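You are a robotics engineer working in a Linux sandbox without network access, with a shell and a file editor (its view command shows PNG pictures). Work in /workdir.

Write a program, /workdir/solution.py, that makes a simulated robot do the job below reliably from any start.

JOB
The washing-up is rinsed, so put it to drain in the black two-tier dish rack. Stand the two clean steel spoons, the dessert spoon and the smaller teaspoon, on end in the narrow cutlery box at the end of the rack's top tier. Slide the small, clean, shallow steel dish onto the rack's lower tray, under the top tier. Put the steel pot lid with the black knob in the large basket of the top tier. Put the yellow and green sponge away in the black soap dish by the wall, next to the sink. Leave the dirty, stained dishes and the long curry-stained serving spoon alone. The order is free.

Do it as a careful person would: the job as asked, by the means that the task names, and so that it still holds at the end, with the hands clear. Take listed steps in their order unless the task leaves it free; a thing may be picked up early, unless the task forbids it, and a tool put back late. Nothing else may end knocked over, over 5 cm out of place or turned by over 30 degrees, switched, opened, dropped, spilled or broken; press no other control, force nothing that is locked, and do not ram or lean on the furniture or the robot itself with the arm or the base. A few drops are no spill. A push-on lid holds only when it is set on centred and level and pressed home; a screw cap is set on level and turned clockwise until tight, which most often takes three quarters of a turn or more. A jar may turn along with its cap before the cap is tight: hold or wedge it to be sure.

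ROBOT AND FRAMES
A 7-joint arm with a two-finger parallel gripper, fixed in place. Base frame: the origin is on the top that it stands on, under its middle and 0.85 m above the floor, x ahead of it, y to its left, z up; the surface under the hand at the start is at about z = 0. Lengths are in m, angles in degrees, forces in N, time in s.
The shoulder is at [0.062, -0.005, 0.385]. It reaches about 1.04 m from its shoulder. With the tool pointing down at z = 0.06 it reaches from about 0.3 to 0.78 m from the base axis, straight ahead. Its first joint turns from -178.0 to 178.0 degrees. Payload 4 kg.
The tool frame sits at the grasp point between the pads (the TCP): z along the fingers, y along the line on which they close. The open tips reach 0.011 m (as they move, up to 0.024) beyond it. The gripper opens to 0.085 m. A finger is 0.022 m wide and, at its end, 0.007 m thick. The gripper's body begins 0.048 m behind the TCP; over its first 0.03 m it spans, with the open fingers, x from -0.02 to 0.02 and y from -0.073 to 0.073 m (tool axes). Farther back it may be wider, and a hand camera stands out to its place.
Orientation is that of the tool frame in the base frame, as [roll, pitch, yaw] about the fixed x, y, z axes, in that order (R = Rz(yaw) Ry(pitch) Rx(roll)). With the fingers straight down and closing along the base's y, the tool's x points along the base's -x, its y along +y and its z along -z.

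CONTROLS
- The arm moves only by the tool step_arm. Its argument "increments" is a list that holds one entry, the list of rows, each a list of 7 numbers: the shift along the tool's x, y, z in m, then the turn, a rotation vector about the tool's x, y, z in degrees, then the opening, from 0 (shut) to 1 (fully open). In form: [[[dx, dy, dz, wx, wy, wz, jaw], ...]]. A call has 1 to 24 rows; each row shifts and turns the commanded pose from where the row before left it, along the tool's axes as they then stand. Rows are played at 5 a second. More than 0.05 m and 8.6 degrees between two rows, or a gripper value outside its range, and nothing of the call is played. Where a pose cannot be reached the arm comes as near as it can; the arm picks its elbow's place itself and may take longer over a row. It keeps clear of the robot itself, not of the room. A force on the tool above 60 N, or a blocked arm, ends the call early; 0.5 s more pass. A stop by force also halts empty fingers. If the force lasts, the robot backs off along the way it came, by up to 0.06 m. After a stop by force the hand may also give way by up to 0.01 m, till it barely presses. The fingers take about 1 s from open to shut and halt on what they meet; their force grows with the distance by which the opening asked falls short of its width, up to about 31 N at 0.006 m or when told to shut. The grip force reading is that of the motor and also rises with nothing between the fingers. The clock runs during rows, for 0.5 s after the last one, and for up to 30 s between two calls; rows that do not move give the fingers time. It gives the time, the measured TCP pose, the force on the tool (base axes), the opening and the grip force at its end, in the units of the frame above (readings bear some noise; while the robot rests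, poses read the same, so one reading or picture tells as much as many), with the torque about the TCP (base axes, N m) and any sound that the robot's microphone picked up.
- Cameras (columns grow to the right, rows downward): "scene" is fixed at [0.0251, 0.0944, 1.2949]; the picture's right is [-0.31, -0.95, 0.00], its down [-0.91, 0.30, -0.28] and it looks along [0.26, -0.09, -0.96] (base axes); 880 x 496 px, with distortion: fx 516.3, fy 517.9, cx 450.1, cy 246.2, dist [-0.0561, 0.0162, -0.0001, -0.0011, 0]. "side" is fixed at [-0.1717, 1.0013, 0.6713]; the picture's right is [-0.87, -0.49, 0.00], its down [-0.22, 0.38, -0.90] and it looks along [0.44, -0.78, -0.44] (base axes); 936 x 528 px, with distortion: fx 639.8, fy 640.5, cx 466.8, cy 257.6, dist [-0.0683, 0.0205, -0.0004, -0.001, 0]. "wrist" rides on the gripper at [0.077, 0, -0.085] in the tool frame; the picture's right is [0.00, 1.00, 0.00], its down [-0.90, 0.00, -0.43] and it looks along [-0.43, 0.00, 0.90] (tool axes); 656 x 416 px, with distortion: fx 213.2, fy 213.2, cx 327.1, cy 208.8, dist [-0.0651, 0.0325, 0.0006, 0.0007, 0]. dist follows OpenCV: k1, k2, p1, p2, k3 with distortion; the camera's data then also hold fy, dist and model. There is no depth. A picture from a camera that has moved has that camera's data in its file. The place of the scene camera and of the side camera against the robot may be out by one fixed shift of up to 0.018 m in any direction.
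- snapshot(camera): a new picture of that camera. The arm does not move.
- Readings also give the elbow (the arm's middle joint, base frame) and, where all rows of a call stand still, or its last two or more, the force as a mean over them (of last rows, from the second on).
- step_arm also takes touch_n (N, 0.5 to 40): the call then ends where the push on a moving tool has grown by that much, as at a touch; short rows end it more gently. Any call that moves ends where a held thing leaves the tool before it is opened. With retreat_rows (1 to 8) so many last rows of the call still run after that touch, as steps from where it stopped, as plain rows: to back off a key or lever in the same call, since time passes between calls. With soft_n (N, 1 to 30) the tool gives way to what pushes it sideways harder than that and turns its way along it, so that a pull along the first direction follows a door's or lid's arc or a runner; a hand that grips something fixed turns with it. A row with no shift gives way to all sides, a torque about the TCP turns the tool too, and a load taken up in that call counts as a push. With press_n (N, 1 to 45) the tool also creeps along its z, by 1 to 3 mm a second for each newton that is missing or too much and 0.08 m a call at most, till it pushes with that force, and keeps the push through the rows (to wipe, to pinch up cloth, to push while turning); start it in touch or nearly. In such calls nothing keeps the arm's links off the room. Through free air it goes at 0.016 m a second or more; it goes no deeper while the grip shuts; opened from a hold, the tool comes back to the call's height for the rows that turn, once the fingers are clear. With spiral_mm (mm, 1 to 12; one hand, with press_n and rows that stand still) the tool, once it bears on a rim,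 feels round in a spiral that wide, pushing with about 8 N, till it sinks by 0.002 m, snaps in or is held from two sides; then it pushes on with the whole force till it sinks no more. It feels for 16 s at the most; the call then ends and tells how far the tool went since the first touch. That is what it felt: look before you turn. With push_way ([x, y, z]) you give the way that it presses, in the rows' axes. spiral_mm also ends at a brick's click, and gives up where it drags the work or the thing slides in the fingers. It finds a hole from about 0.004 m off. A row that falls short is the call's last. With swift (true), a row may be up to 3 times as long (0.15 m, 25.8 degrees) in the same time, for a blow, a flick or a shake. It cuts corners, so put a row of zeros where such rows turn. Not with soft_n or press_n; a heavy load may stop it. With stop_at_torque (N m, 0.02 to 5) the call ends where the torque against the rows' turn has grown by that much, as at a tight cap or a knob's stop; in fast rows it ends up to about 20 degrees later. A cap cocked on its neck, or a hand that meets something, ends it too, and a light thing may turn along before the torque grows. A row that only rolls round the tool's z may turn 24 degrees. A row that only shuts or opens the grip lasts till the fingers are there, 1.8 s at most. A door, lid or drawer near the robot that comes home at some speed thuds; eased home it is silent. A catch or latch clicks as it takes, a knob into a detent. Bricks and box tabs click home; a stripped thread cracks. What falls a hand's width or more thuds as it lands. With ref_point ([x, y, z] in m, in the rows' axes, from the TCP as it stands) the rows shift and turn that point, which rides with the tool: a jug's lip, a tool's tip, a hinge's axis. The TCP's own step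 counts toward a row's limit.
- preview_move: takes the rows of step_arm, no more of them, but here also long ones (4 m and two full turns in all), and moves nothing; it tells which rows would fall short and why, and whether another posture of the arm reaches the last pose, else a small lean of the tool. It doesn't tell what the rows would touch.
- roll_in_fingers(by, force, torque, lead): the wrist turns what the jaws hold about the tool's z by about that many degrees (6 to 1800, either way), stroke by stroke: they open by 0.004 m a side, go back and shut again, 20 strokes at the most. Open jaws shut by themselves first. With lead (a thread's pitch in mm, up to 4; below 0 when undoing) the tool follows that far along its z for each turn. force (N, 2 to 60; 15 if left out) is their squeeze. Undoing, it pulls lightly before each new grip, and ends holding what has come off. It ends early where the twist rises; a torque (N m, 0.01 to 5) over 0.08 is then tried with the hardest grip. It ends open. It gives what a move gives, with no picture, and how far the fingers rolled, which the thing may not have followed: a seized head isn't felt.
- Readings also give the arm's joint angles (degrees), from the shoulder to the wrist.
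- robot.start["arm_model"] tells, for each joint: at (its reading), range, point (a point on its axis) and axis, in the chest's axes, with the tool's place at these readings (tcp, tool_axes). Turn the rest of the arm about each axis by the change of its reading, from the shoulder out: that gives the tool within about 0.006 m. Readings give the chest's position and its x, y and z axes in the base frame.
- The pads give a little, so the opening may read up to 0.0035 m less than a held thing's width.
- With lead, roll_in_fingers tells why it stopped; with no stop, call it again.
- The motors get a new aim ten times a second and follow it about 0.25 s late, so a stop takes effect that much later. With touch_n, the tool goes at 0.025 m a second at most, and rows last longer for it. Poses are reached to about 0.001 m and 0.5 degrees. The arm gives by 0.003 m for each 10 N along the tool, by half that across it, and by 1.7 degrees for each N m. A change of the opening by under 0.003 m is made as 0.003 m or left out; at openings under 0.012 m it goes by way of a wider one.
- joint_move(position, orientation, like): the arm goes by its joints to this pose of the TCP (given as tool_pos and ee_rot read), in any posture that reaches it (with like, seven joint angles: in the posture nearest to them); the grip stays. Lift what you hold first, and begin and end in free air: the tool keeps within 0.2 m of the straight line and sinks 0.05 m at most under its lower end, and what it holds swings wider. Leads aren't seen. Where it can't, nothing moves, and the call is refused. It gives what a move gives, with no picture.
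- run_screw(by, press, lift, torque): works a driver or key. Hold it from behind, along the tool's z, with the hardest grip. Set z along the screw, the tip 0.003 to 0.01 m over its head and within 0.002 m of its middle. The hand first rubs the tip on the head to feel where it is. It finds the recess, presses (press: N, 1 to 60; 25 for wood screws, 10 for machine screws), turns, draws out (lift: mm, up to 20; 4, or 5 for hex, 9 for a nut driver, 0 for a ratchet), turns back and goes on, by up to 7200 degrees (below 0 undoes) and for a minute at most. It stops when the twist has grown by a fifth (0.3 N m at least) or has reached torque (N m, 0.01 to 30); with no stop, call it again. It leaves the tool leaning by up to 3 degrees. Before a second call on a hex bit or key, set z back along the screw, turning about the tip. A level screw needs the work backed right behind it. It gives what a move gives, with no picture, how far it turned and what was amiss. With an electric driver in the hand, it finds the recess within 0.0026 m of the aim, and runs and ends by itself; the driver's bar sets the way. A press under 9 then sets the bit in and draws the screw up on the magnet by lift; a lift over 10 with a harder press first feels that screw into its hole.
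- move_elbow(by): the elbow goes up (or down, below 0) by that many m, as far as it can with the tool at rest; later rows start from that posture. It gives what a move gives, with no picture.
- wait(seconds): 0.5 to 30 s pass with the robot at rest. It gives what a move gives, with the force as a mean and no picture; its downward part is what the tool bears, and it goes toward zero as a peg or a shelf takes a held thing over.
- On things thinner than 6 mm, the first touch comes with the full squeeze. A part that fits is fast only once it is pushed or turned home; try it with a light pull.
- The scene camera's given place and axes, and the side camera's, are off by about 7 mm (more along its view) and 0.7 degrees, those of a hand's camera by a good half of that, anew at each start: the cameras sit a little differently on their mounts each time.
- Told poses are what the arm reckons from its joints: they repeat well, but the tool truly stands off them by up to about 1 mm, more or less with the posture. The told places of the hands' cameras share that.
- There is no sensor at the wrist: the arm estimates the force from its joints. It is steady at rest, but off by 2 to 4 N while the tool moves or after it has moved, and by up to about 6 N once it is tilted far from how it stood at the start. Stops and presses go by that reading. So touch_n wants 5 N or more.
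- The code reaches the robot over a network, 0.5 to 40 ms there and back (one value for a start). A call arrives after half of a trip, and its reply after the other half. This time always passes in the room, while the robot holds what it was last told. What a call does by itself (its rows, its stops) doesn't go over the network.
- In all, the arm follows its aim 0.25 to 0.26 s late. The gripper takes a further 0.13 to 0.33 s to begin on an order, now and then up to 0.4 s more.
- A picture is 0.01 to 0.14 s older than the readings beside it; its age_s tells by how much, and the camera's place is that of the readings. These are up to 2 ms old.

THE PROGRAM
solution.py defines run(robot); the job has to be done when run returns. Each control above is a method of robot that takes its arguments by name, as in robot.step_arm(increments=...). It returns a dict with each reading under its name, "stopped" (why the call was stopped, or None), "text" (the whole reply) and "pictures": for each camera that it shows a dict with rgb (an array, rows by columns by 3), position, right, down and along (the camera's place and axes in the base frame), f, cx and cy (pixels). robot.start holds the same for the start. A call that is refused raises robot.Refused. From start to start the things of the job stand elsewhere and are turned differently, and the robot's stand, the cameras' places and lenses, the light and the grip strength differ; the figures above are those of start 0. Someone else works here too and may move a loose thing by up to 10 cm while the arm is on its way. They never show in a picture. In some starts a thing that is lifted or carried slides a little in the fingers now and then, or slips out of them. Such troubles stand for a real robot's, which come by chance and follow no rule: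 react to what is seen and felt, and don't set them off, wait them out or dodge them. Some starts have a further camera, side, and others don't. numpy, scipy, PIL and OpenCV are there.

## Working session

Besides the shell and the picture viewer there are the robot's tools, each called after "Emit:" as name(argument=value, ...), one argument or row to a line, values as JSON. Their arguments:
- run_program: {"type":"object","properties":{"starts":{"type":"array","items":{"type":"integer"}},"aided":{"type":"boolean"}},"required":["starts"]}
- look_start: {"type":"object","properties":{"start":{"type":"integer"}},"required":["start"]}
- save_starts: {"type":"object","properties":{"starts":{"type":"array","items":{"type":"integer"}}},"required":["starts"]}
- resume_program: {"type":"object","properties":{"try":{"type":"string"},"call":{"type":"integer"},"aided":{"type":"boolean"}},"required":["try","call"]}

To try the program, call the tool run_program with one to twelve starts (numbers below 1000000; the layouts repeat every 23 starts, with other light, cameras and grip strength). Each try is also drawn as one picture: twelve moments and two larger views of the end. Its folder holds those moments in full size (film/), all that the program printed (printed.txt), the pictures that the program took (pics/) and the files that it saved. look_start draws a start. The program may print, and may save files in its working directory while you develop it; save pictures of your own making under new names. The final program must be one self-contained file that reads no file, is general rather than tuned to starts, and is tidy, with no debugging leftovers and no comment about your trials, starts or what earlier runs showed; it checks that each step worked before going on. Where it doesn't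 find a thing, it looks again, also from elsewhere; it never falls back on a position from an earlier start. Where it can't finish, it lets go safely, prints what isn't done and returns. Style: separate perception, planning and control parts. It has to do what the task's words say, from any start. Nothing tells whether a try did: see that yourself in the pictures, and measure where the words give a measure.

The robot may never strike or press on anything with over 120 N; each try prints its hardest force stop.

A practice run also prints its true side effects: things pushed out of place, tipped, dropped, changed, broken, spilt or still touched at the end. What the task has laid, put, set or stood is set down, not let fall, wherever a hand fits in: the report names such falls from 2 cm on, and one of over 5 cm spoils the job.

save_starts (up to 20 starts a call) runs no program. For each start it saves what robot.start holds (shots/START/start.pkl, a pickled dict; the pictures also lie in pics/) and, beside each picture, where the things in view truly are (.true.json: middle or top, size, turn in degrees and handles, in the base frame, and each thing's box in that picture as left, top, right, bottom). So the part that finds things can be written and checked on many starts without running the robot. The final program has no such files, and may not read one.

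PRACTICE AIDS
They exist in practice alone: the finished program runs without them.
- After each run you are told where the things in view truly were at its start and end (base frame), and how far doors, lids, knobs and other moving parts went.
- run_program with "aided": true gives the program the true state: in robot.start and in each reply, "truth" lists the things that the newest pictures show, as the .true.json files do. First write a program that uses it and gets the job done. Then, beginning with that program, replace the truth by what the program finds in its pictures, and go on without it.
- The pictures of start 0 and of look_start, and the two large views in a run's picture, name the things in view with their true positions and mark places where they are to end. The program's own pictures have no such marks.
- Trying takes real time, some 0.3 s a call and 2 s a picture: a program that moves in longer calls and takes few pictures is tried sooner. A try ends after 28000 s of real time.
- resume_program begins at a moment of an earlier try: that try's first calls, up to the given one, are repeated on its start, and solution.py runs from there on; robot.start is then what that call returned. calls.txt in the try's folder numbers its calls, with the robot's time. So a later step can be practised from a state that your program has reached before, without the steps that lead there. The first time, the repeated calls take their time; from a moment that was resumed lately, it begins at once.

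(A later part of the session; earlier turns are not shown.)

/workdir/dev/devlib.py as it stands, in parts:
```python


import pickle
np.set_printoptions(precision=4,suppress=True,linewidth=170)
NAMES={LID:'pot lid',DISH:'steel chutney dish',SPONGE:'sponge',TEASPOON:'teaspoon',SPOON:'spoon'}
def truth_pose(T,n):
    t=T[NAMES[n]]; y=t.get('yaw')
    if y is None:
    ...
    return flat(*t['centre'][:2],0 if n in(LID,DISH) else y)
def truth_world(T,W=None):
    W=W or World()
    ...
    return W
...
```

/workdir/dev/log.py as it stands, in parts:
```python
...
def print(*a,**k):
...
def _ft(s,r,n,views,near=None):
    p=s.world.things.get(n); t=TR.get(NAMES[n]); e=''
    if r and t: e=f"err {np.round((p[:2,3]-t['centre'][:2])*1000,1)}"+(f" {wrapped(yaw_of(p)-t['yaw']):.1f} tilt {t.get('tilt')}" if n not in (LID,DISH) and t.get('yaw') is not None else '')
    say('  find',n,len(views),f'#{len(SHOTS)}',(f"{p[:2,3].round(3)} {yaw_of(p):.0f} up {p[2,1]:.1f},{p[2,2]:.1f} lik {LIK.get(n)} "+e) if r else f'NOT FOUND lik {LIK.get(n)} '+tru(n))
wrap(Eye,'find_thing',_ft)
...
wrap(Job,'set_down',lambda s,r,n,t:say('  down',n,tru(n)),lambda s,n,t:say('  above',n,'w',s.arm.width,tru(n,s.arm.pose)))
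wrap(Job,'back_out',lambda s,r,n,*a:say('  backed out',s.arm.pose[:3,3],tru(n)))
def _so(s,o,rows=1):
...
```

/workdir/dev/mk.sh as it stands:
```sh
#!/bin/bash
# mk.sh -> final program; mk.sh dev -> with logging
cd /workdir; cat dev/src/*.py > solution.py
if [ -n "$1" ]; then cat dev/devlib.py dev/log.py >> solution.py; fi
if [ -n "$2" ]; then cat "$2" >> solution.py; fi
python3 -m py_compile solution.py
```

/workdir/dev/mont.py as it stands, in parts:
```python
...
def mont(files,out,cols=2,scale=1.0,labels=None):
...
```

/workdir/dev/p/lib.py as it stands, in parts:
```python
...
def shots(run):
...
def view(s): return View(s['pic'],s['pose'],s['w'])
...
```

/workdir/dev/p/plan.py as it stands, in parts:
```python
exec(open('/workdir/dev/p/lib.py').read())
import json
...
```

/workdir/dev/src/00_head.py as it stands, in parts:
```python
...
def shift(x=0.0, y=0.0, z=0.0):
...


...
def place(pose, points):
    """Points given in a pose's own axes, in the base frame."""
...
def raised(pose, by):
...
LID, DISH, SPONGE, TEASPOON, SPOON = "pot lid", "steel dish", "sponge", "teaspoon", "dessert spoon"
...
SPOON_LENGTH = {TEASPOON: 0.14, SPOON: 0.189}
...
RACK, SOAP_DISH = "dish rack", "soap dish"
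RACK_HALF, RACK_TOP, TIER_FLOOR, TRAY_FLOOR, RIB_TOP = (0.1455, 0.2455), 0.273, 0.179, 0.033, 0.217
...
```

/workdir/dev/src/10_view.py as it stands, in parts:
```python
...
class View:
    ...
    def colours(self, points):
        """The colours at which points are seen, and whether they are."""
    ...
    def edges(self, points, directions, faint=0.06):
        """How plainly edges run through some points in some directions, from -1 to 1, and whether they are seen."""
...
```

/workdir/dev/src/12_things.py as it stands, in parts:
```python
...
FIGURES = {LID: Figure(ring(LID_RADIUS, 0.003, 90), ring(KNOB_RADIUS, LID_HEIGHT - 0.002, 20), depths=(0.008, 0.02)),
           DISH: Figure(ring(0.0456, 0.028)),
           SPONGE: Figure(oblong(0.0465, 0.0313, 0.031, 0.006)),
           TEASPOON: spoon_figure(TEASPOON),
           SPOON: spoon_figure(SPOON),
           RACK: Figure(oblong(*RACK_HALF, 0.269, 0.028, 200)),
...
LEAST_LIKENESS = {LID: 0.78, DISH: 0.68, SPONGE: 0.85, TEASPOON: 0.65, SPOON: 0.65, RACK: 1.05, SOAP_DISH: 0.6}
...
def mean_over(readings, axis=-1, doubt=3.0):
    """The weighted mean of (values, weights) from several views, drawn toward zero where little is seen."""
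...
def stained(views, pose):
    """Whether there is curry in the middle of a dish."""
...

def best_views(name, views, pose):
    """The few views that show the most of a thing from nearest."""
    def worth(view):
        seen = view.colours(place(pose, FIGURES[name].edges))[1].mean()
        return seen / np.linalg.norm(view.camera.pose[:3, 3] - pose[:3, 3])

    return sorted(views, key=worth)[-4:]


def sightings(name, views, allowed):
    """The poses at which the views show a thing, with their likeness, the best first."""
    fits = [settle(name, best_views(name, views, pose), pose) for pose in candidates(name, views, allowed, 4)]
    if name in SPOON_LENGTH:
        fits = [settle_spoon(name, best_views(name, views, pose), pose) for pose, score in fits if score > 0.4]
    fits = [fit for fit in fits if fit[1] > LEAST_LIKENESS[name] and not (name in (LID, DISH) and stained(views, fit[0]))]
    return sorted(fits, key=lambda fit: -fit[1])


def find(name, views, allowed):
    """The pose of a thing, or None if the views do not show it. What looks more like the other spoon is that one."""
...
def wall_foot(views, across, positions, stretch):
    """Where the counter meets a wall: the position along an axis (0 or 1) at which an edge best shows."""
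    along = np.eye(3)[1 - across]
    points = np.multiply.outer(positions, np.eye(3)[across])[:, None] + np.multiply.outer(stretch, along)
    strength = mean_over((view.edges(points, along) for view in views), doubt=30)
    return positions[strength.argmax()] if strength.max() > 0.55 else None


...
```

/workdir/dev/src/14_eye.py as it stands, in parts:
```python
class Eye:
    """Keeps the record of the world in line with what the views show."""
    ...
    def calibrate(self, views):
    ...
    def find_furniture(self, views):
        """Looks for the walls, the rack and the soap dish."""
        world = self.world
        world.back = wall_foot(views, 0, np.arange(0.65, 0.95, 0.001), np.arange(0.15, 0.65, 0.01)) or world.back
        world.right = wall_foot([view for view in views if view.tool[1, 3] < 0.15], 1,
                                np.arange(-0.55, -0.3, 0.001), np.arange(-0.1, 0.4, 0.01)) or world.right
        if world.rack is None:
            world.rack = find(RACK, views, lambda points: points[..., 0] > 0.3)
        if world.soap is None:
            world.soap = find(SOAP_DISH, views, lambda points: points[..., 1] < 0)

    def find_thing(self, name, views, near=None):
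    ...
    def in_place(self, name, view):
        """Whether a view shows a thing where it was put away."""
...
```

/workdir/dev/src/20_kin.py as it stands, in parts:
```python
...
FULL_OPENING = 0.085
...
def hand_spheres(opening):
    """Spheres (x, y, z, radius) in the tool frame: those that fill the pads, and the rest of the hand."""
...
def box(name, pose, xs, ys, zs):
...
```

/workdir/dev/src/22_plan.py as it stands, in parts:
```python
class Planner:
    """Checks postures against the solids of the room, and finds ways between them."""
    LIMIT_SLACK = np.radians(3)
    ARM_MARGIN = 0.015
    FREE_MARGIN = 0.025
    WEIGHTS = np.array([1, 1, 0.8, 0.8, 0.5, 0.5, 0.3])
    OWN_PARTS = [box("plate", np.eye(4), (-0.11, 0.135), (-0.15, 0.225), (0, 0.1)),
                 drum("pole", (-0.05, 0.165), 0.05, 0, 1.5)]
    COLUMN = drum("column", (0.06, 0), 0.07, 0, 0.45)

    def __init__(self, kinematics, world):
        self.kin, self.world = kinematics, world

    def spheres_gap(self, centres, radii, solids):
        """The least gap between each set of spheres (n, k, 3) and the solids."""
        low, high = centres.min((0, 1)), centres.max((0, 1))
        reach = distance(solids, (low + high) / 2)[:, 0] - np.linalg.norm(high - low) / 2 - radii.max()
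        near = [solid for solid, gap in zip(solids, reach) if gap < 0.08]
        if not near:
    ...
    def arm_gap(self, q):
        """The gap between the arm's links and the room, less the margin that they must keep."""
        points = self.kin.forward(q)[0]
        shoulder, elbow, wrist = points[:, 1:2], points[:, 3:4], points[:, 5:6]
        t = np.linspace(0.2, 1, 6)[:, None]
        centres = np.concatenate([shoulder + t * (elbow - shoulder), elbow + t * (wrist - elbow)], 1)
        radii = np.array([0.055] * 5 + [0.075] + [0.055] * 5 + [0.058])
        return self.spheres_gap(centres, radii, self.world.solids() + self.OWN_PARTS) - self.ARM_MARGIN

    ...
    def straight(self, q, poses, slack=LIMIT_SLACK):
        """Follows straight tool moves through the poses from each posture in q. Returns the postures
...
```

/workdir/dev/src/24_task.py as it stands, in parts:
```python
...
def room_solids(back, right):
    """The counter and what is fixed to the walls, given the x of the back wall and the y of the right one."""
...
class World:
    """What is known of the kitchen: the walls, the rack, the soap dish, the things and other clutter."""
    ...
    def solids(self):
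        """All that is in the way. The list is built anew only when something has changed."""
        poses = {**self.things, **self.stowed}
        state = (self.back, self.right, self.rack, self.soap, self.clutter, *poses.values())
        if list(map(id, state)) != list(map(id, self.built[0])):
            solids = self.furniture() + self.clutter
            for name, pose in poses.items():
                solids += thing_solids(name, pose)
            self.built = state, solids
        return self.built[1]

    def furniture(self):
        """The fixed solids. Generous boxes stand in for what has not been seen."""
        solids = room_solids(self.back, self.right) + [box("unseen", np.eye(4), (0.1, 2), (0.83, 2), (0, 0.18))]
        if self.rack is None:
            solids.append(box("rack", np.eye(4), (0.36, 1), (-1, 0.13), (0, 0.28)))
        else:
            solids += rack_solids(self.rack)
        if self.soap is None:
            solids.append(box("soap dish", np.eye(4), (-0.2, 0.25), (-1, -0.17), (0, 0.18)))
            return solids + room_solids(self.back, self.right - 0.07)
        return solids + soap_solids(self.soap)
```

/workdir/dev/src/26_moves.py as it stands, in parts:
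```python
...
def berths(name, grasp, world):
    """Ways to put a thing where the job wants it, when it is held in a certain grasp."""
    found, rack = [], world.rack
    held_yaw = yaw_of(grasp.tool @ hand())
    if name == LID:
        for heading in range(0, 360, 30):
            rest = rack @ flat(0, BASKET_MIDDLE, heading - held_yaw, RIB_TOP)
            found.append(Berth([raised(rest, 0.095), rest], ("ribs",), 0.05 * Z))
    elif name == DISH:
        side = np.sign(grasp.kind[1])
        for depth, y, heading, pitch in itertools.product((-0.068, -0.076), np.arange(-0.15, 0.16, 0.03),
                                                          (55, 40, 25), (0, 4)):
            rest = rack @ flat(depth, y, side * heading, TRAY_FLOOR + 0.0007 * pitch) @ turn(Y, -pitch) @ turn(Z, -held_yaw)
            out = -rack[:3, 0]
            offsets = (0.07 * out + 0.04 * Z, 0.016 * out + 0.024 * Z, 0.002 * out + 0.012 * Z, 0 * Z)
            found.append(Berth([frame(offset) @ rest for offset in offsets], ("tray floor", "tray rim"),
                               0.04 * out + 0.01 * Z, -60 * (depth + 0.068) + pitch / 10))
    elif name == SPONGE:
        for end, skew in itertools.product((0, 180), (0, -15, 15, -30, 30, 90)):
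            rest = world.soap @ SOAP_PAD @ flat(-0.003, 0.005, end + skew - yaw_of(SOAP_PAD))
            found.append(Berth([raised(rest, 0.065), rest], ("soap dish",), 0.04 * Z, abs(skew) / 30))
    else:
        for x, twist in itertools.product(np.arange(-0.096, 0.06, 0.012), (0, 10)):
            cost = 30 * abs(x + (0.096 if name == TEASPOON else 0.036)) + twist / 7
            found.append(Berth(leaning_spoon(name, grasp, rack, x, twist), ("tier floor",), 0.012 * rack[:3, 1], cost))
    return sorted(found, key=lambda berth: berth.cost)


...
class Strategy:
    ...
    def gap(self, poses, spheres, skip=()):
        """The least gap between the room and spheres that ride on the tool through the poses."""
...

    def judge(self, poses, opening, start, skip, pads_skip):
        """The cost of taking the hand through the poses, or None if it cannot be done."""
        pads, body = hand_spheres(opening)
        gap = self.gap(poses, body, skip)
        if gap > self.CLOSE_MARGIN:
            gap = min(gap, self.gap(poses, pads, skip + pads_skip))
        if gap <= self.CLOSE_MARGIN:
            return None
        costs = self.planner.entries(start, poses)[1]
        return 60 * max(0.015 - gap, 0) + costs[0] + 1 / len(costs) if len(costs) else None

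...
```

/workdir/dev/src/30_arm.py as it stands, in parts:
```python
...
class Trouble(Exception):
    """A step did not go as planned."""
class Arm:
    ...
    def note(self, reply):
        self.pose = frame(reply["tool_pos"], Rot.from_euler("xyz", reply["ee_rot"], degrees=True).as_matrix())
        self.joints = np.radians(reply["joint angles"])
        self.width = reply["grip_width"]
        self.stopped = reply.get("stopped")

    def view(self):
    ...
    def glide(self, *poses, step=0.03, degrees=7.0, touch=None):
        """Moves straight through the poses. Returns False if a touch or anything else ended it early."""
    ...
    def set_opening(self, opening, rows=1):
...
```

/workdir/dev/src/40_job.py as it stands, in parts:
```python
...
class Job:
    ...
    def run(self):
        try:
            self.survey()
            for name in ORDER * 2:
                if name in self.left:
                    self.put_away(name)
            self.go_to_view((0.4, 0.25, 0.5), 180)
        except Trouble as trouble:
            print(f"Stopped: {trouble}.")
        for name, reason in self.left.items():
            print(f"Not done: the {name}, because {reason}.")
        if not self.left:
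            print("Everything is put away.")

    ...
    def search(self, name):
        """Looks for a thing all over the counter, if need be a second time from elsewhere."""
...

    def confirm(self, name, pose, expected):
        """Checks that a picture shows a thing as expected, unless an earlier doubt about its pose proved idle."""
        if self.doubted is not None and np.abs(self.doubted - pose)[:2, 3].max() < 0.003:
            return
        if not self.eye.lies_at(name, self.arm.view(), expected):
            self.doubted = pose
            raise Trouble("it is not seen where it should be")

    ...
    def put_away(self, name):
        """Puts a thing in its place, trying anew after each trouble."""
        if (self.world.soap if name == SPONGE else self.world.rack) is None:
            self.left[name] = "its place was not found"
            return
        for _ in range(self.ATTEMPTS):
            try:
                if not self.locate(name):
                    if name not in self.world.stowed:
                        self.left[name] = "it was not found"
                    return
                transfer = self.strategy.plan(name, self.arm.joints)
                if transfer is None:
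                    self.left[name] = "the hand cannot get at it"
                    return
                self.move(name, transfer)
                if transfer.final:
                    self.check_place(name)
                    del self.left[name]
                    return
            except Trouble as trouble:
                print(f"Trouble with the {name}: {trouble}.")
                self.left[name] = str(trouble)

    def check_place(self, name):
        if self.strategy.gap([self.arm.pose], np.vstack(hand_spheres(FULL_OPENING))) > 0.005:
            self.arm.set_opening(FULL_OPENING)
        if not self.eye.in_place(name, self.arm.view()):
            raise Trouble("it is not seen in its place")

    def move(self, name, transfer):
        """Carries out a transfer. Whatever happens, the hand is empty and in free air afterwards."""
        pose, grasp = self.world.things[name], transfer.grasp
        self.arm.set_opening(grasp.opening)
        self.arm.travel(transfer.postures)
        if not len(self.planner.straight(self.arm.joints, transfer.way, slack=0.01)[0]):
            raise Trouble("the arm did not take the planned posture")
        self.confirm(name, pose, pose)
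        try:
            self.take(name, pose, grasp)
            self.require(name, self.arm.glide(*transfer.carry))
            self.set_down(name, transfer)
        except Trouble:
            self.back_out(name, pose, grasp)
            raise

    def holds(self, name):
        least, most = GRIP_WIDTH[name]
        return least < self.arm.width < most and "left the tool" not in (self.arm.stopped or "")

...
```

```bash
cd /workdir; cat dev/src/10_view.py; cat dev/mont.py
```

```text
# Perception: pictures and the counter's pattern ---------------------------------------------------

def blur(image, sigma):
    return cv2.GaussianBlur(image, (0, 0), sigma)


def sample(image, uv, outside=0.0):
    """Bilinear samples of an image at pixel positions (..., 2)."""
    at = np.asarray(uv, np.float32).reshape(-1, 2)
    padded = np.resize(at, (-(-len(at) // 1024), 1024, 2))
    values = cv2.remap(image, padded, None, cv2.INTER_LINEAR, borderValue=(outside,) * 4)
    return values.reshape(-1, *image.shape[2:])[:len(at)].reshape(*np.shape(uv)[:-1], *image.shape[2:])


def adjust(misfit, count):
    """Numbers, each expected to be 0 +- 1, that best explain misfits of about 1 with some outliers."""
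    numbers = np.zeros(count)
    for step in range(7):
        gaps = misfit(numbers)
        if step in (0, 3):
            slopes = np.stack([(misfit(numbers + 0.1 * e) - gaps) / 0.1 for e in np.eye(count)], 1)
        weighted = slopes.T / (1 + (gaps / max(16 / 2 ** step, 1)) ** 2)
        numbers -= np.linalg.solve(weighted @ slopes + np.eye(count), weighted @ gaps + numbers)
    return numbers


@dataclass
class Camera:
    """A camera's pose (x to the right, y down, z along its view) and lens (fx, fy, cx, cy, k1, k2, p1, p2)."""
    pose: np.ndarray
    lens: np.ndarray

    def project(self, points):
        """The pixels that show points; those behind the camera or far to its side get (-1000, -1000)."""
        fx, fy, cx, cy, k1, k2, p1, p2 = map(float, self.lens)
        x, y, z = np.moveaxis((np.asarray(points) - self.pose[:3, 3]) @ self.pose[:3, :3], -1, 0)
        ahead = z > 0.4 * np.hypot(x, y)
        x, y = x / np.where(ahead, z, 1), y / np.where(ahead, z, 1)
        r2 = x * x + y * y
        gain = 1 + r2 * (k1 + k2 * r2) + 2 * (p1 * y + p2 * x)
        uv = np.stack([fx * (x * gain + p2 * r2) + cx, fy * (y * gain + p1 * r2) + cy], -1)
        return np.where(ahead[..., None], uv, -1000)

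    def hit(self, uv, level=0.0):
        """The points at a height that pixels show."""
        fx, fy, cx, cy = self.lens[:4]
        xy = cv2.undistortPointsIter(np.array(uv, float).reshape(-1, 1, 2), np.array([[fx, 0, cx], [0, fy, cy], Z]),
                                     self.lens[4:], None, None, (cv2.TERM_CRITERIA_COUNT, 12, 0))[:, 0]
        rays = np.c_[xy, np.ones(len(xy))] @ self.pose[:3, :3].T
        return self.pose[:3, 3] + rays * (level - self.pose[2, 3]) / rays[:, 2:]

    def corrected(self, numbers):
        return Camera(self.pose @ nudge(numbers), self.lens)


class View:
    """A picture of the hand's camera, with the tool's pose and the opening of the fingers."""

    def __init__(self, picture, tool, opening):
        axes = np.array([picture[key] for key in ("right", "down", "along")], float).T
        lens = [picture["f"], picture["fy"], picture["cx"] - 0.5, picture["cy"] - 0.5, *picture["dist"][:4]]
        self.told = Camera(frame(picture["position"], Rot.from_matrix(axes).as_matrix()), np.array(lens, float))
        self.tool, self.opening, self.rgb = tool, opening, np.asarray(picture["rgb"], np.uint8)
        self.grey = np.log(cv2.cvtColor(self.rgb, cv2.COLOR_RGB2GRAY).astype(np.float32) + 8)
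        self.brightness = np.percentile(self.rgb.mean(2), 75)
        tone = blur(np.log(self.rgb.astype(np.float32) + 8), 0.6)
        self.slope_down, self.slope_across = np.gradient(tone, axis=(0, 1))
        self.camera = self.free = self.pattern = self.weight = self.lines = self.cover = None

    def seen_by(self, camera):
        """Sets the camera, marks the pixels that the hand leaves free, and maps the picture onto the counter."""
        self.camera = camera
        self.free = np.ones(self.grey.shape, np.float32)
        pads, body = hand_spheres(self.opening)
        corners = np.array(list(itertools.product((-0.9, 0.9), repeat=3)))
        links = body[:16].reshape(2, 2, 4, 4)
        for part in (pads[pads[:, 1] < 0], pads[pads[:, 1] > 0], links[:, 0], links[:, 1], body[16:19]):
            part = part.reshape(-1, 1, 4)
            uv = camera.project(place(self.tool, part[..., :3] + (part[..., 3:] + 0.001) * corners)).reshape(-1, 2)
            cv2.fillConvexPoly(self.free, cv2.convexHull(uv[uv[:, 0] > -1000].astype(np.int32)), 0)
        self.free[-75:] = self.free[:2] = self.free[:, :2] = self.free[:, -2:] = 0

        uv = camera.project(cell_points()).astype(np.float32)
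        down, across = np.gradient(uv[::4, ::4], 4, axis=(0, 1))
        area = np.abs(down[..., 0] * across[..., 1] - down[..., 1] * across[..., 0])
        fineness = cv2.resize(area / np.sqrt((down ** 2 + across ** 2).sum(2) / 2 + 1e-6), CELLS[::-1])
        glare = cv2.morphologyEx((self.rgb.max(2) > 235).astype(np.float32), cv2.MORPH_OPEN, np.ones((11, 11)))
        free = cv2.erode(cv2.remap(self.free * (1 - glare), uv, None, cv2.INTER_NEAREST), np.ones((5, 5)))
        self.weight = free * np.clip(2 * fineness - 0.7, 0, 1)
        sharp, soft = (cv2.remap(image, uv, None, cv2.INTER_LINEAR, borderMode=cv2.BORDER_REFLECT)
                       for image in (self.grey, blur(self.grey, 1)))
        grey = sharp + np.clip(fineness - 1.2, 0, 1) * (soft - sharp)
        pattern = blur(grey, 0.7) - blur(grey, 2.0)
        self.pattern = pattern / np.exp(0.5 * blur(np.log(blur(pattern ** 2, 2) + 0.02 ** 2), 10))
        dy, dx = np.gradient(self.pattern)
        xx, xy, yy = blur(dx * dx, 3), blur(dx * dy, 3), blur(dy * dy, 3)
        self.lines = np.clip(4 * np.hypot(xx - yy, 2 * xy) / (xx + yy + 0.01) - 2.2, 0, 1)
        self.cover = np.maximum(self.lines, 0.4)

    def colours(self, points):
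        """The colours at which points are seen, and whether they are."""
        uv = self.camera.project(points)
        return sample(self.rgb, uv).astype(np.float32), sample(self.free, uv)

    def edges(self, points, directions, faint=0.06):
        """How plainly edges run through some points in some directions, from -1 to 1, and whether they are seen."""
        uv = self.camera.project(points)
        du, dv = np.moveaxis(unit(self.camera.project(points + 0.001 * directions) - uv)[..., None], -2, 0)
        down, across = sample(self.slope_down, uv), sample(self.slope_across, uv)
        over, along = ((du * down - dv * across) ** 2).mean(-1), ((du * across + dv * down) ** 2).mean(-1)
        return (over - 3 * along) / (over + 3 * along + faint ** 2) + 0.25, sample(self.free, uv)

    def covered(self, points):
        """How surely the counter behind some points is hidden, from 0 to 1, and what this view's word weighs."""
        eye = self.camera.pose[:3, 3]
        cells = cell_of(eye + (points - eye) * eye[2] / np.maximum(eye[2] - points[..., 2:], 1e-3))
        return sample(self.cover, cells), sample(self.weight, cells)


CELL, CORNER, CELLS = 0.0015, np.array([-0.05, -0.4]), (580, 800)


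def cell_points(level=0.0, every=1):
    """The grid on which the counter is mapped: x runs down its rows and y along its columns."""
    x, y = (first + CELL * np.arange(0, count, every) for first, count in zip(CORNER, CELLS))
    return np.stack(np.broadcast_arrays(x[:, None], y, level), -1)


def cell_of(points):
    return ((np.asarray(points)[..., :2] - CORNER) / CELL)[..., ::-1]


class Counter:
    """The speckles of the granite as all views show them. They serve to correct the camera's place,
    and to tell things from the counter: whatever lies there hides them."""
    MOUNT_ERROR = np.array([0.003, 0.003, 0.008] + [0.007] * 3)
    POSE_ERROR = np.array([0.0005] * 3 + [0.001] * 3)
    MATCH_ERROR = 0.0004

    def __init__(self):
        self.correction = np.zeros(6)
        self.mosaic = np.zeros((2, *CELLS), np.float32)

    @staticmethod
    def matches(first, second, both, reach):
        """Points where two patterns show the same speckles: as the first and as the second has them."""
        half, found = 11, []
        rows, columns = np.nonzero(cv2.erode(both.astype(np.uint8), np.ones((2 * half + 1,) * 2))[::18, ::18])
        for i, j in zip(18 * rows, 18 * columns):
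            wide = half + reach
            if min(i, j) < wide or i + wide >= CELLS[0] or j + wide >= CELLS[1]:
                continue
            fit = cv2.matchTemplate(second[i - wide:i + wide + 1, j - wide:j + wide + 1],
                                    first[i - half:i + half + 1, j - half:j + half + 1], cv2.TM_CCOEFF_NORMED)
            u, v = np.unravel_index(fit.argmax(), fit.shape)
            if min(u, v) == 0 or max(u, v) == 2 * reach or fit[u, v] < 0.6:
                continue
            sides = np.array([[fit[u - 1, v], fit[u + 1, v]], [fit[u, v - 1], fit[u, v + 1]]])
            fraction = (sides[:, 0] - sides[:, 1]) / (2 * sides.sum(1) - 4 * fit[u, v] - 1e-9)
            found.append([(i, j), np.array([i + u, j + v]) - reach + fraction])
        spots = CORNER + CELL * np.reshape(found, (-1, 2, 2))
        return np.concatenate([spots, np.zeros((len(spots), 2, 1))], 2).transpose(1, 0, 2)

    def calibrate(self, views, reach):
        """Finds the error of the camera's mount and lens, and of each view's place, where views overlap."""
        for view in views:
            view.seen_by(view.told.corrected(self.correction))
        owners, pixels = [], []
        for (i, a), (j, b) in itertools.combinations(enumerate(views), 2):
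            here, there = self.matches(a.pattern, b.pattern, np.minimum(a.weight, b.weight) > 0.2, reach)
            owners += [(i, j)] * len(here)
            pixels += list(np.stack([a.camera.project(here), b.camera.project(there)], 1))
        owners, pixels = np.reshape(owners, (-1, 2)), np.reshape(pixels, (-1, 2, 2))

        def cameras(numbers):
            return [view.told.corrected(numbers[:6] * self.MOUNT_ERROR).corrected(own * self.POSE_ERROR)
                    for view, own in zip(views, numbers[6:].reshape(-1, 6))]

        def misfit(numbers):
            spots = np.zeros((len(owners), 2, 3))
            for i, camera in enumerate(cameras(numbers)):
                if (owners == i).any():
                    spots[owners == i] = camera.hit(pixels[owners == i])
            return (spots[:, 0, :2] - spots[:, 1, :2]).ravel() / self.MATCH_ERROR

        numbers = adjust(misfit, 6 + 6 * len(views))
        self.correction = numbers[:6] * self.MOUNT_ERROR
        for view, camera in zip(views, cameras(numbers)):
            view.seen_by(camera)

    @staticmethod
    def share(view):
        """What a view adds to the mosaic: its weighted pattern and the weight, which is small where it is covered."""
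        weight = view.weight * (0.02 + (1 - view.cover) ** 4)
        return np.stack([weight * view.pattern, weight])

    def take_in(self, views):
        """Adds views to the mosaic, and marks each as covered where it differs from all the others."""
        self.mosaic += sum(map(self.share, views))
        for view in views * 2:
            self.mosaic -= self.share(view)
            other = self.mosaic[0] / (self.mosaic[1] + 1e-3)
            power = np.minimum(blur(view.pattern ** 2 + other ** 2, 1.4), 1.5)
            differs = (blur((view.pattern - other) ** 2, 1.4) + 0.1) / (power + 0.1)
            view.cover = np.clip(1.4 * differs - 0.4, view.lines, 1)
            self.mosaic += self.share(view)

    def register(self, view):
        """Finds the true place of a further view's camera by fitting the view to the mosaic."""
        camera = view.told.corrected(self.correction)
        view.seen_by(camera)
        pattern, weight = self.mosaic
        here, there = self.matches(view.pattern, pattern / (weight + 1e-3), np.minimum(view.weight, weight) > 0.1, 4)
        if len(here) > 8:
            uv = camera.project(here)
            numbers = adjust(lambda n: (camera.corrected(n * self.POSE_ERROR).hit(uv) - there)[:, :2].ravel()
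                             / self.MATCH_ERROR, 6)
            view.seen_by(camera.corrected(numbers * self.POSE_ERROR))
        return view
import sys,cv2,numpy as np
def mont(files,out,cols=2,scale=1.0,labels=None):
    ims=[cv2.imread(f) if isinstance(f,str) else f for f in files]
    ims=[cv2.resize(i,None,fx=scale,fy=scale,interpolation=cv2.INTER_AREA if scale<1 else cv2.INTER_CUBIC) for i in ims]
    H=max(i.shape[0] for i in ims);W=max(i.shape[1] for i in ims)
    rows=(len(ims)+cols-1)//cols
    M=np.zeros((rows*H,cols*W,3),np.uint8)
    for k,i in enumerate(ims):
        r,c=divmod(k,cols); M[r*H:r*H+i.shape[0],c*W:c*W+i.shape[1]]=i
        if labels: cv2.putText(M,str(labels[k]),(c*W+4,r*H+16),0,0.55,(0,255,255),2)
    cv2.imwrite(out,M)
if __name__=='__main__':
    mont(sys.argv[4:],sys.argv[1],int(sys.argv[2]),float(sys.argv[3]))
```

```bash
cd /workdir
cat > dev/p/w.py <<'E'
exec(open('/workdir/dev/p/lib.py').read())
ims=[]
for run in sys.argv[1:]:
    S=shots(run)[:12]; V=[view(s) for s in S]; E=Eye(World()); E.calibrate(V)
    for nm,vs,ac,pos,st in (('right',[v for v in V if v.tool[1,3]<.15],1,np.arange(-.55,-.3,.001),np.arange(-.1,.4,.01)),('back',V,0,np.arange(.65,.95,.001),np.arange(.15,.65,.01))):
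        along=np.eye(3)[1-ac]; pts=np.multiply.outer(pos,np.eye(3)[ac])[:,None]+np.multiply.outer(st,along)
        s=mean_over((v.edges(pts,along) for v in vs),doubt=30); o=np.argsort(-s)[:40]
        pk=[i for i in o if s[i]>=s[max(i-3,0):i+4].max()]
        print(run,nm,[(round(pos[i],3),round(s[i],2)) for i in pk[:4]])
    ims+=[s['pic']['rgb'][...,::-1].copy() for s in S[1:4]]
mont(ims,'/workdir/dev/m1.png',3,0.66)
E
python3 dev/p/w.py 025_start1 025_start2
```

```text
025_start1 right [(np.float64(-0.452), np.float64(0.49)), (np.float64(-0.461), np.float64(0.41)), (np.float64(-0.408), np.float64(0.17)), (np.float64(-0.414), np.float64(0.16))]
025_start1 back [(np.float64(0.753), np.float64(0.81)), (np.float64(0.896), np.float64(0.23)), (np.float64(0.901), np.float64(0.2)), (np.float64(0.817), np.float64(0.19))]
025_start2 right [(np.float64(-0.403), np.float64(0.73)), (np.float64(-0.386), np.float64(0.19))]
025_start2 back [(np.float64(0.802), np.float64(0.69)), (np.float64(0.816), np.float64(0.26)), (np.float64(0.883), np.float64(0.17)), (np.float64(0.869), np.float64(0.17))]
```

View /workdir/dev/m1.png

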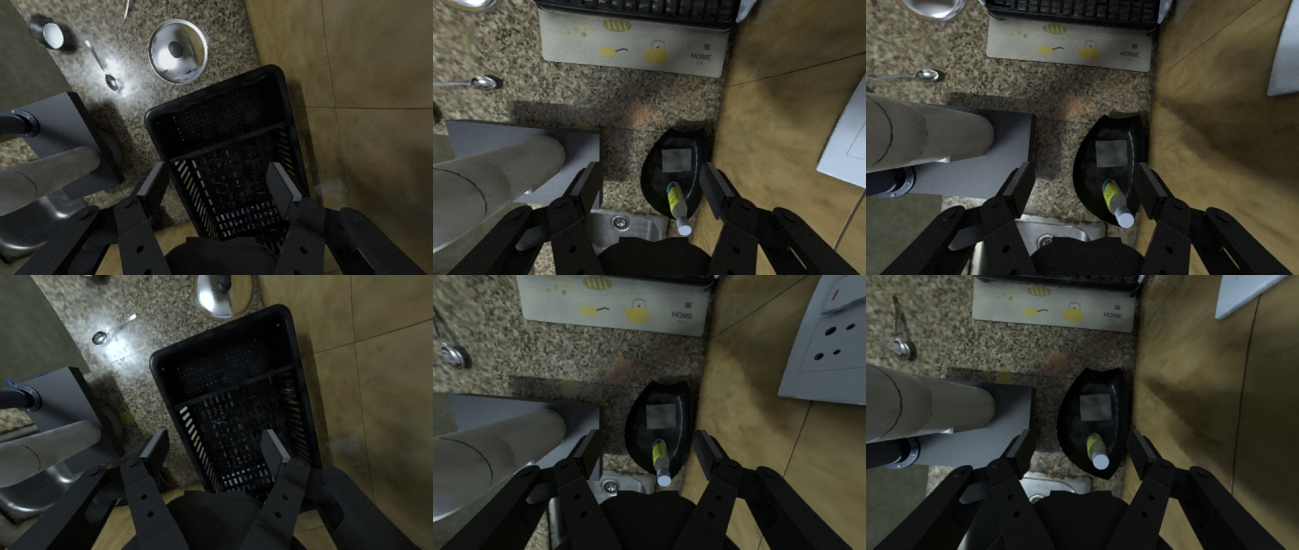

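```bash
cd /workdir; awk '$2>470 && $2<486 || $2>543 && $2<557 || $2>613 && $2<624' runs/025_start2/calls.txt; grep -n "touch" dev/a2.py | head -20; cat > dev/p/show.py <<'E'
exec(open('/workdir/dev/p/lib.py').read())
# show.py cols scale run:idx ...
ims=[];lab=[];C={}
for a in sys.argv[3:]:
    r,i=a.split(':'); C.setdefault(r,None)
    if C[r] is None: C[r]=shots(r)
    for k in i.split(','):
        s=C[r][int(k)]; ims.append((255*(s['pic']['rgb'][...,::-1]/255.)**0.75).astype(np.uint8)); lab.append(f"{r[4:]} #{k} {s['tag']}")
mont(ims,'/workdir/dev/m1.png',int(sys.argv[1]),float(sys.argv[2]),lab)
E
python3 dev/p/show.py 2 1 025_start2:25,20 025_start1:66,92
```

```text
188 472.4 s joint_move
189 472.4 s snapshot
190 475.7 s step_arm
191 477.7 s step_arm
192 477.8 s snapshot
193 479.9 s step_arm
194 481.6 s step_arm
195 483.7 s step_arm
211 544.2 s joint_move
212 544.3 s snapshot
213 547.6 s step_arm
214 549.6 s step_arm
215 549.6 s snapshot
216 551.6 s step_arm
217 553.1 s step_arm
218 555.8 s step_arm
233 613.6 s joint_move
234 613.7 s snapshot
235 616.9 s step_arm
236 618.7 s step_arm
237 618.7 s snapshot
238 620.4 s step_arm
239 622.0 s step_arm
29:            if a.glide(raised(grip,0.006),touch=6): a.glide(raised(grip,-0.005),step=0.0015,touch=5)
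30:        else: a.glide(grip,touch=6)
46:        ok=a.glide(*poses[1:-2],raised(rest,0.012),touch=6); s.check(n,'near')
47:        if ok: a.glide(raised(rest,0.003 if box_ and n==TEASPOON else -0.01),step=0.0015,touch=5); s.check(n,'touch')
```

View /workdir/dev/m1.png

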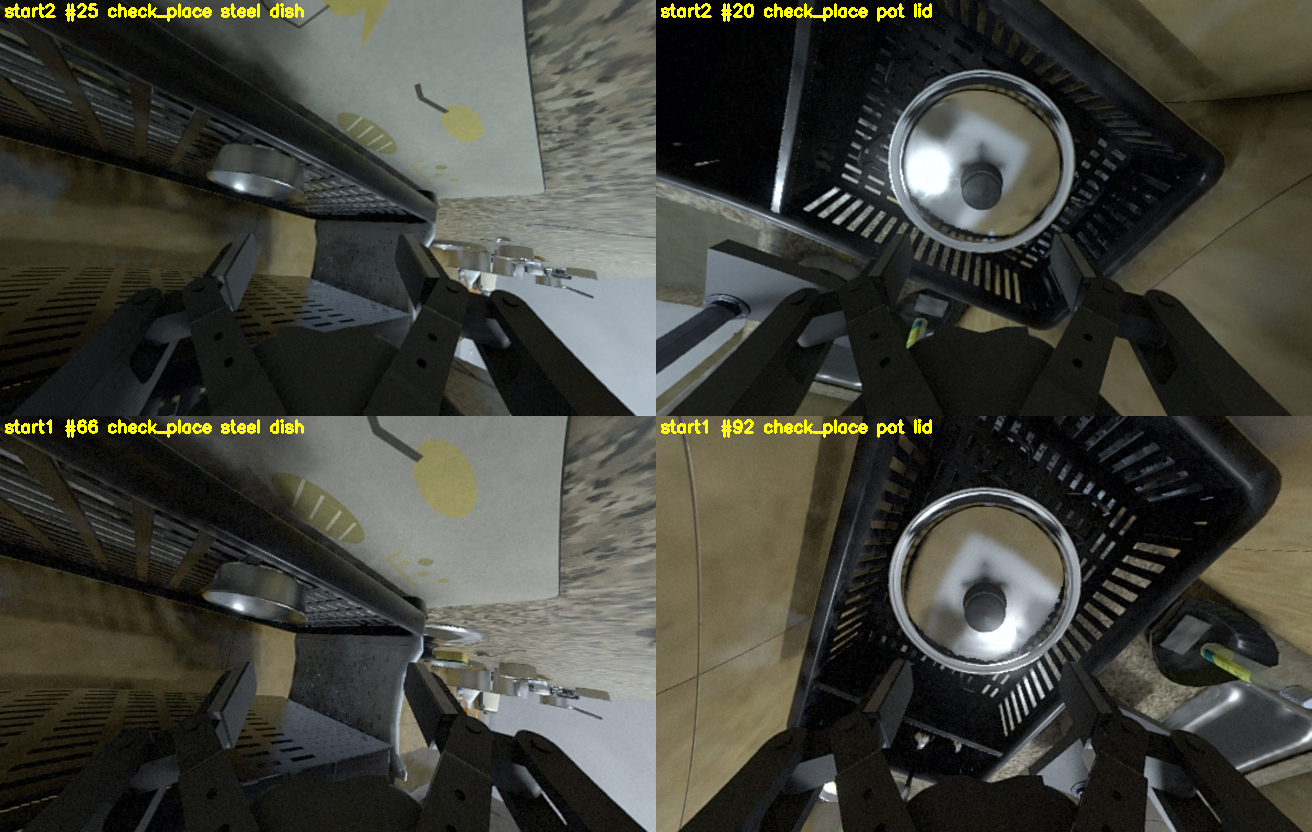

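```bash
cd /workdir; python3 dev/p/show.py 3 0.66 025_start1:70,71,72,75,76,77 025_start2:21,22,23
```

```text
(no output)
```

View /workdir/dev/m1.png

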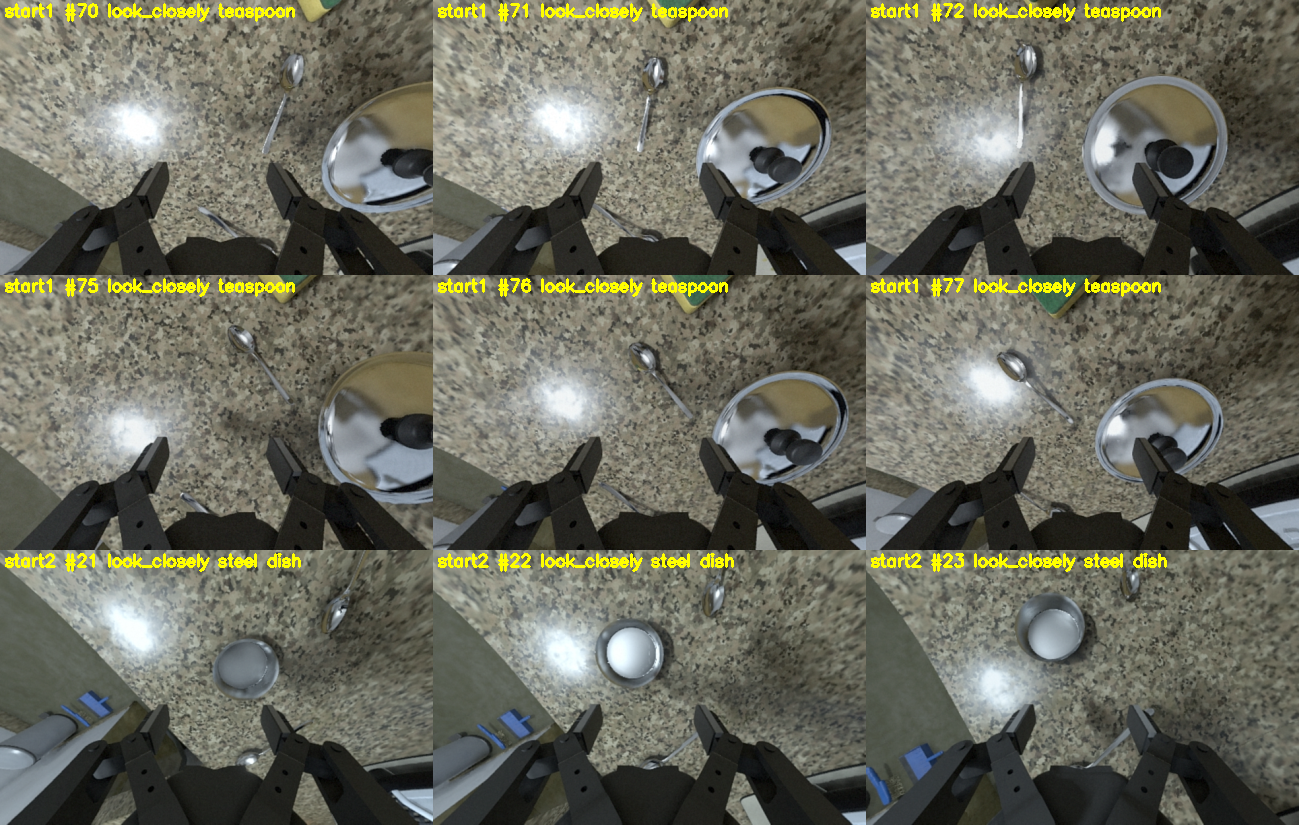

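```bash
cd /workdir; python3 - <<'E'
import re
def sub(f,a,b):
    p='dev/src/'+f; s=open(p).read(); assert s.count(a)==1,(f,a,s.count(a)); open(p,'w').write(s.replace(a,b))
# walls
sub('14_eye.py','''        """Looks for the walls, the rack and the soap dish."""
        world = self.world
        world.back = wall_foot(views, 0, np.arange(0.65, 0.95, 0.001), np.arange(0.15, 0.65, 0.01)) or world.back
        world.right = wall_foot([view for view in views if view.tool[1, 3] < 0.15], 1,
                                np.arange(-0.55, -0.3, 0.001), np.arange(-0.1, 0.4, 0.01)) or world.right
        if world.rack is None:
            world.rack = find(RACK, views, lambda points: points[..., 0] > 0.3)
        if world.soap is None:
            world.soap = find(SOAP_DISH, views, lambda points: points[..., 1] < 0)
''','''        """Looks for the soap dish, the rack, and the walls of the corner in which the rack stands."""
        world = self.world
        if world.soap is None:
            world.soap = find(SOAP_DISH, views, lambda points: points[..., 1] < 0)
        if world.rack is None:
            world.rack = find(RACK, views, lambda points: points[..., 0] > 0.3)
        if world.rack is not None:
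            x, y, _ = place(world.rack, (RACK_HALF[0], -RACK_HALF[1], 0))
            world.back = wall_foot(views, 0, x + np.arange(0, 0.14, 0.001), np.arange(0.15, 0.65, 0.01))
            world.right = wall_foot([view for view in views if view.tool[1, 3] < 0.15], 1,
                                    y - np.arange(0.012, 0.026, 0.001), np.arange(-0.1, 0.4, 0.01))
''')
sub('12_things.py','''    """Where the counter meets a wall: the position along an axis (0 or 1) at which an edge best shows."""''',
'''    """Where the counter meets a wall: the position along an axis (0 or 1) at which an edge best shows.
    If none shows, the wall is taken to be as near as it can be."""''')
sub('12_things.py','return positions[strength.argmax()] if strength.max() > 0.55 else None','return positions[strength.argmax() if strength.max() > 0.4 else 0]')
sub('24_task.py','''            solids.append(box("rack", np.eye(4), (0.36, 1), (-1, 0.13), (0, 0.28)))
''','''            solids.append(box("rack", np.eye(4), (0.36, 1), (-1, 0.13), (0, 0.28)))
            solids += room_solids(self.back, self.right - 0.07)
''')
sub('24_task.py','''            solids.append(box("soap dish", np.eye(4), (-0.2, 0.25), (-1, -0.17), (0, 0.18)))
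            return solids + room_solids(self.back, self.right - 0.07)
''','''            return solids + [box("soap dish", np.eye(4), (-0.2, 0.25), (-1, -0.17), (0, 0.18))]
''')
# most of the outline
sub('12_things.py','''def best_views(name, views, pose):
    """The few views that show the most of a thing from nearest."""
    def worth(view):
        seen = view.colours(place(pose, FIGURES[name].edges))[1].mean()
        return seen / np.linalg.norm(view.camera.pose[:3, 3] - pose[:3, 3])

    return sorted(views, key=worth)[-4:]
''','''def part_seen(name, views, pose):
    """How much of a thing's outline lies within the free part of some view."""
    return np.max([view.colours(place(pose, FIGURES[name].edges))[1] for view in views], 0).mean()


def best_views(name, views, pose):
    """The few views that show the most of a thing from nearest."""
    def worth(view):
        return part_seen(name, [view], pose) / np.linalg.norm((view.camera.pose - pose)[:3, 3])

    return sorted(views, key=worth)[-4:]
''')
sub('12_things.py','''    fits = [fit for fit in fits if fit[1] > LEAST_LIKENESS[name] and not (name in (LID, DISH) and stained(views, fit[0]))]
''','''    fits = [(pose, score) for pose, score in fits if score > LEAST_LIKENESS[name] and part_seen(name, views, pose) > 0.6
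            and not (name in (LID, DISH) and stained(views, pose))]
''')
# lid rests
sub('26_moves.py','heading - held_yaw, RIB_TOP)','heading - held_yaw, RIB_TOP + 0.005)')
# caution
sub('22_plan.py','''    ARM_MARGIN = 0.015
''','')
sub('22_plan.py','''        self.kin, self.world = kinematics, world
''','''        self.kin, self.world = kinematics, world
        self.arm_margin = 0.015

    def keep_wider(self):
        """Gives the arm's links more room from now on."""
        self.arm_margin = min(self.arm_margin + 0.015, 0.05)
''')
sub('22_plan.py','self.ARM_MARGIN','self.arm_margin')
sub('30_arm.py','''        self.stopped = reply.get("stopped")
''','''        self.stopped = reply.get("stopped") or ""
        if "blocked" in self.stopped or "passed its limit" in self.stopped:
            self.planner.keep_wider()
''')
sub('40_job.py','(self.arm.stopped or "")','self.arm.stopped')
sub('40_job.py','''    def check_place(self, name):
        if self.strategy.gap([self.arm.pose], np.vstack(hand_spheres(FULL_OPENING))) > 0.005:
            self.arm.set_opening(FULL_OPENING)
        if not self.eye.in_place(name, self.arm.view()):
            raise Trouble("it is not seen in its place")
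''','''    def check_place(self, name):
        """Checks that a thing is seen in its place, if need be from a little way off."""
        here = self.arm.trail[-1]
        for back, side, up in ((0, 0, 0), (0.02, 0, 0.045), (0.03, 0.04, 0.02), (0.03, -0.04, 0.02)):
            pose = raised(here @ shift(0, side, -back), up)
            if back and not (self.strategy.is_open(self.arm.joints, pose, self.arm.opening) and self.arm.glide(pose)):
                continue
            if self.strategy.is_open(self.arm.joints, pose, FULL_OPENING):
                self.arm.set_opening(FULL_OPENING)
            if self.eye.in_place(name, self.arm.view()):
                return
        raise Trouble("it is not seen in its place")
''')
sub('26_moves.py','''    def judge(self,''','''    def is_open(self, start, pose, opening):
        """Whether the hand can go straight from a posture to a pose."""
        poses = [self.planner.kin.pose(start), pose]
        return (self.gap(poses, np.vstack(hand_spheres(opening))) > self.CLOSE_MARGIN
                and len(self.planner.straight(start, poses)[0]) > 0)

    def judge(self,''')
sub('40_job.py','''            self.confirm(name, pose, pose)
        arm.set_opening(grasp.closed, rows=2)
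''','''            self.confirm(name, pose)
        if name in SPOON_LENGTH:
            arm.glide(raised(arm.trail[-1], -0.001))
        arm.set_opening(grasp.closed, rows=2)
''')
sub('40_job.py','''        self.confirm(name, pose, pose)
        try''','''        self.confirm(name, pose)
        try''')
sub('40_job.py','def confirm(self, name, pose, expected):','def confirm(self, name, pose):')
sub('40_job.py','shows a thing as expected, unless an earlier doubt about its pose','shows a thing at its pose, unless an earlier doubt about that pose')
sub('40_job.py','self.arm.view(), expected):','self.arm.view(), pose):')
E
cat > dev/rep.py <<'E'
"""rep.py RUN : compact report"""
import sys,glob,re
for d in sorted(glob.glob(f'/workdir/runs/{sys.argv[1]}_start*'),key=lambda s:int(s.split('start')[1])):
    L=open(d+'/log.txt').read().splitlines(); print('==',d.split('/')[-1],L[-1])
    for l in L:
        k=False
        if '!!' in l and 'Everything' not in l or 'REFUSED' in l or 'NONE' in l or ('NOT FOUND' in l) or 'False' in l and ('in_place' in l or 'lies_at' in l): k=True
        if 'stop:' in l and 'changed by as much' not in l: k=True
        m=re.search(r'err \[\s*(\S+)\s+(\S+?)\s*\]( (\S+) tilt)?',l)
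        if m and (max(abs(float(m[1])),abs(float(m[2])))>3.5 or m[4] and 'sponge' not in l and abs(float(m[4]))>2.5): k=True
        if 'backed out' in l: k=True
        if 'furniture' in l: print('  ',re.sub(r'array|\s+',' ',l)[:150])
        if k: print('  ',re.sub(r'\s+',' ',l).replace('stopped in row','row').replace('the commanded pose is','').replace('Trouble with the ','')[:170])
    print('   placed:',*[re.sub(r'.*in_place (.*) #\d+ (\w)\w+ (\S+).*tilt (\w+).*',r'\1 \2\3 t\4;',l) for l in L if 'in_place' in l], 'stages',sum('STAGE' in l for l in L))
E
dev/mk.sh dev; python3 dev/rep.py 025 | tail -22
```

```text
   [823] find pot lid 8 #109 NOT FOUND lik [] true [0.545, -0.235, 0.25] yaw 95.0 tilt 0
   [833] PLAN sponge NONE
   [844] !! Not done: the pot lid, because it is not seen in its place.
   [844] !! Not done: the sponge, because the hand cannot get at it.
   placed: steel dish T0.57 t0; teaspoon T0.49 t107; dessert spoon T1.08 t106; pot lid F0.54 t0; stages 1
== 025_start2 [782] end cpu 132 pics 102
   [59] furniture 0.802 -0.403 ( ([ 0.578, -0.139]), 0.1) ( ([ 0.046, -0.282]), -0.2) {'dish rack': [1.4], 'soap dish': [0.94, 0.91]} [ 0. 0.0058 -0.0084
   [209] lies_at steel dish #25 False 0.45 true [0.511, -0.138, 0.048] yaw -130.0 tilt 0
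   [209] in_place steel dish #25 False 0.45 want [ 0.51 -0.139 0.036] true [0.511, -0.138, 0.048] yaw -130.0 tilt 0
   [209] !! steel dish: it is not seen in its place.
   [243] find steel dish 8 #34 NOT FOUND lik [] true [0.511, -0.138, 0.048] yaw -130.0 tilt 0
   [283] find steel dish 8 #42 NOT FOUND lik [] true [0.511, -0.138, 0.048] yaw -130.0 tilt 0
   [480] stop: row 2: the held thing left the tool;  [0.401, 0.3824, 0.029] [-0.5, -0.6, 0.2] w 0.0
   [484] backed out [0.4005 0.3829 0.0968] true [0.394, 0.439, 0.007] yaw 87.0 tilt 0
   [484] !! teaspoon: it is not in the hand.
   [552] stop: row 1: the held thing left the tool;  [0.3919, 0.3826, 0.0292] [-2.5, 0.4, 0.4] w 0.0
   [556] backed out [0.3913 0.3827 0.0959] true [0.391, 0.439, 0.007] yaw 87.0 tilt 0
   [556] !! teaspoon: it is not in the hand.
   [736] find steel dish 8 #94 NOT FOUND lik [] true [0.511, -0.138, 0.048] yaw -130.0 tilt 0
   [776] find steel dish 8 #102 NOT FOUND lik [] true [0.511, -0.138, 0.048] yaw -130.0 tilt 0
   [782] !! Not done: the steel dish, because it is not seen in its place.
   placed: pot lid T0.78 t0; steel dish F0.45 t0; sponge T0.93 tNone; teaspoon T0.54 t110; dessert spoon T1.04 t108; stages 2
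```

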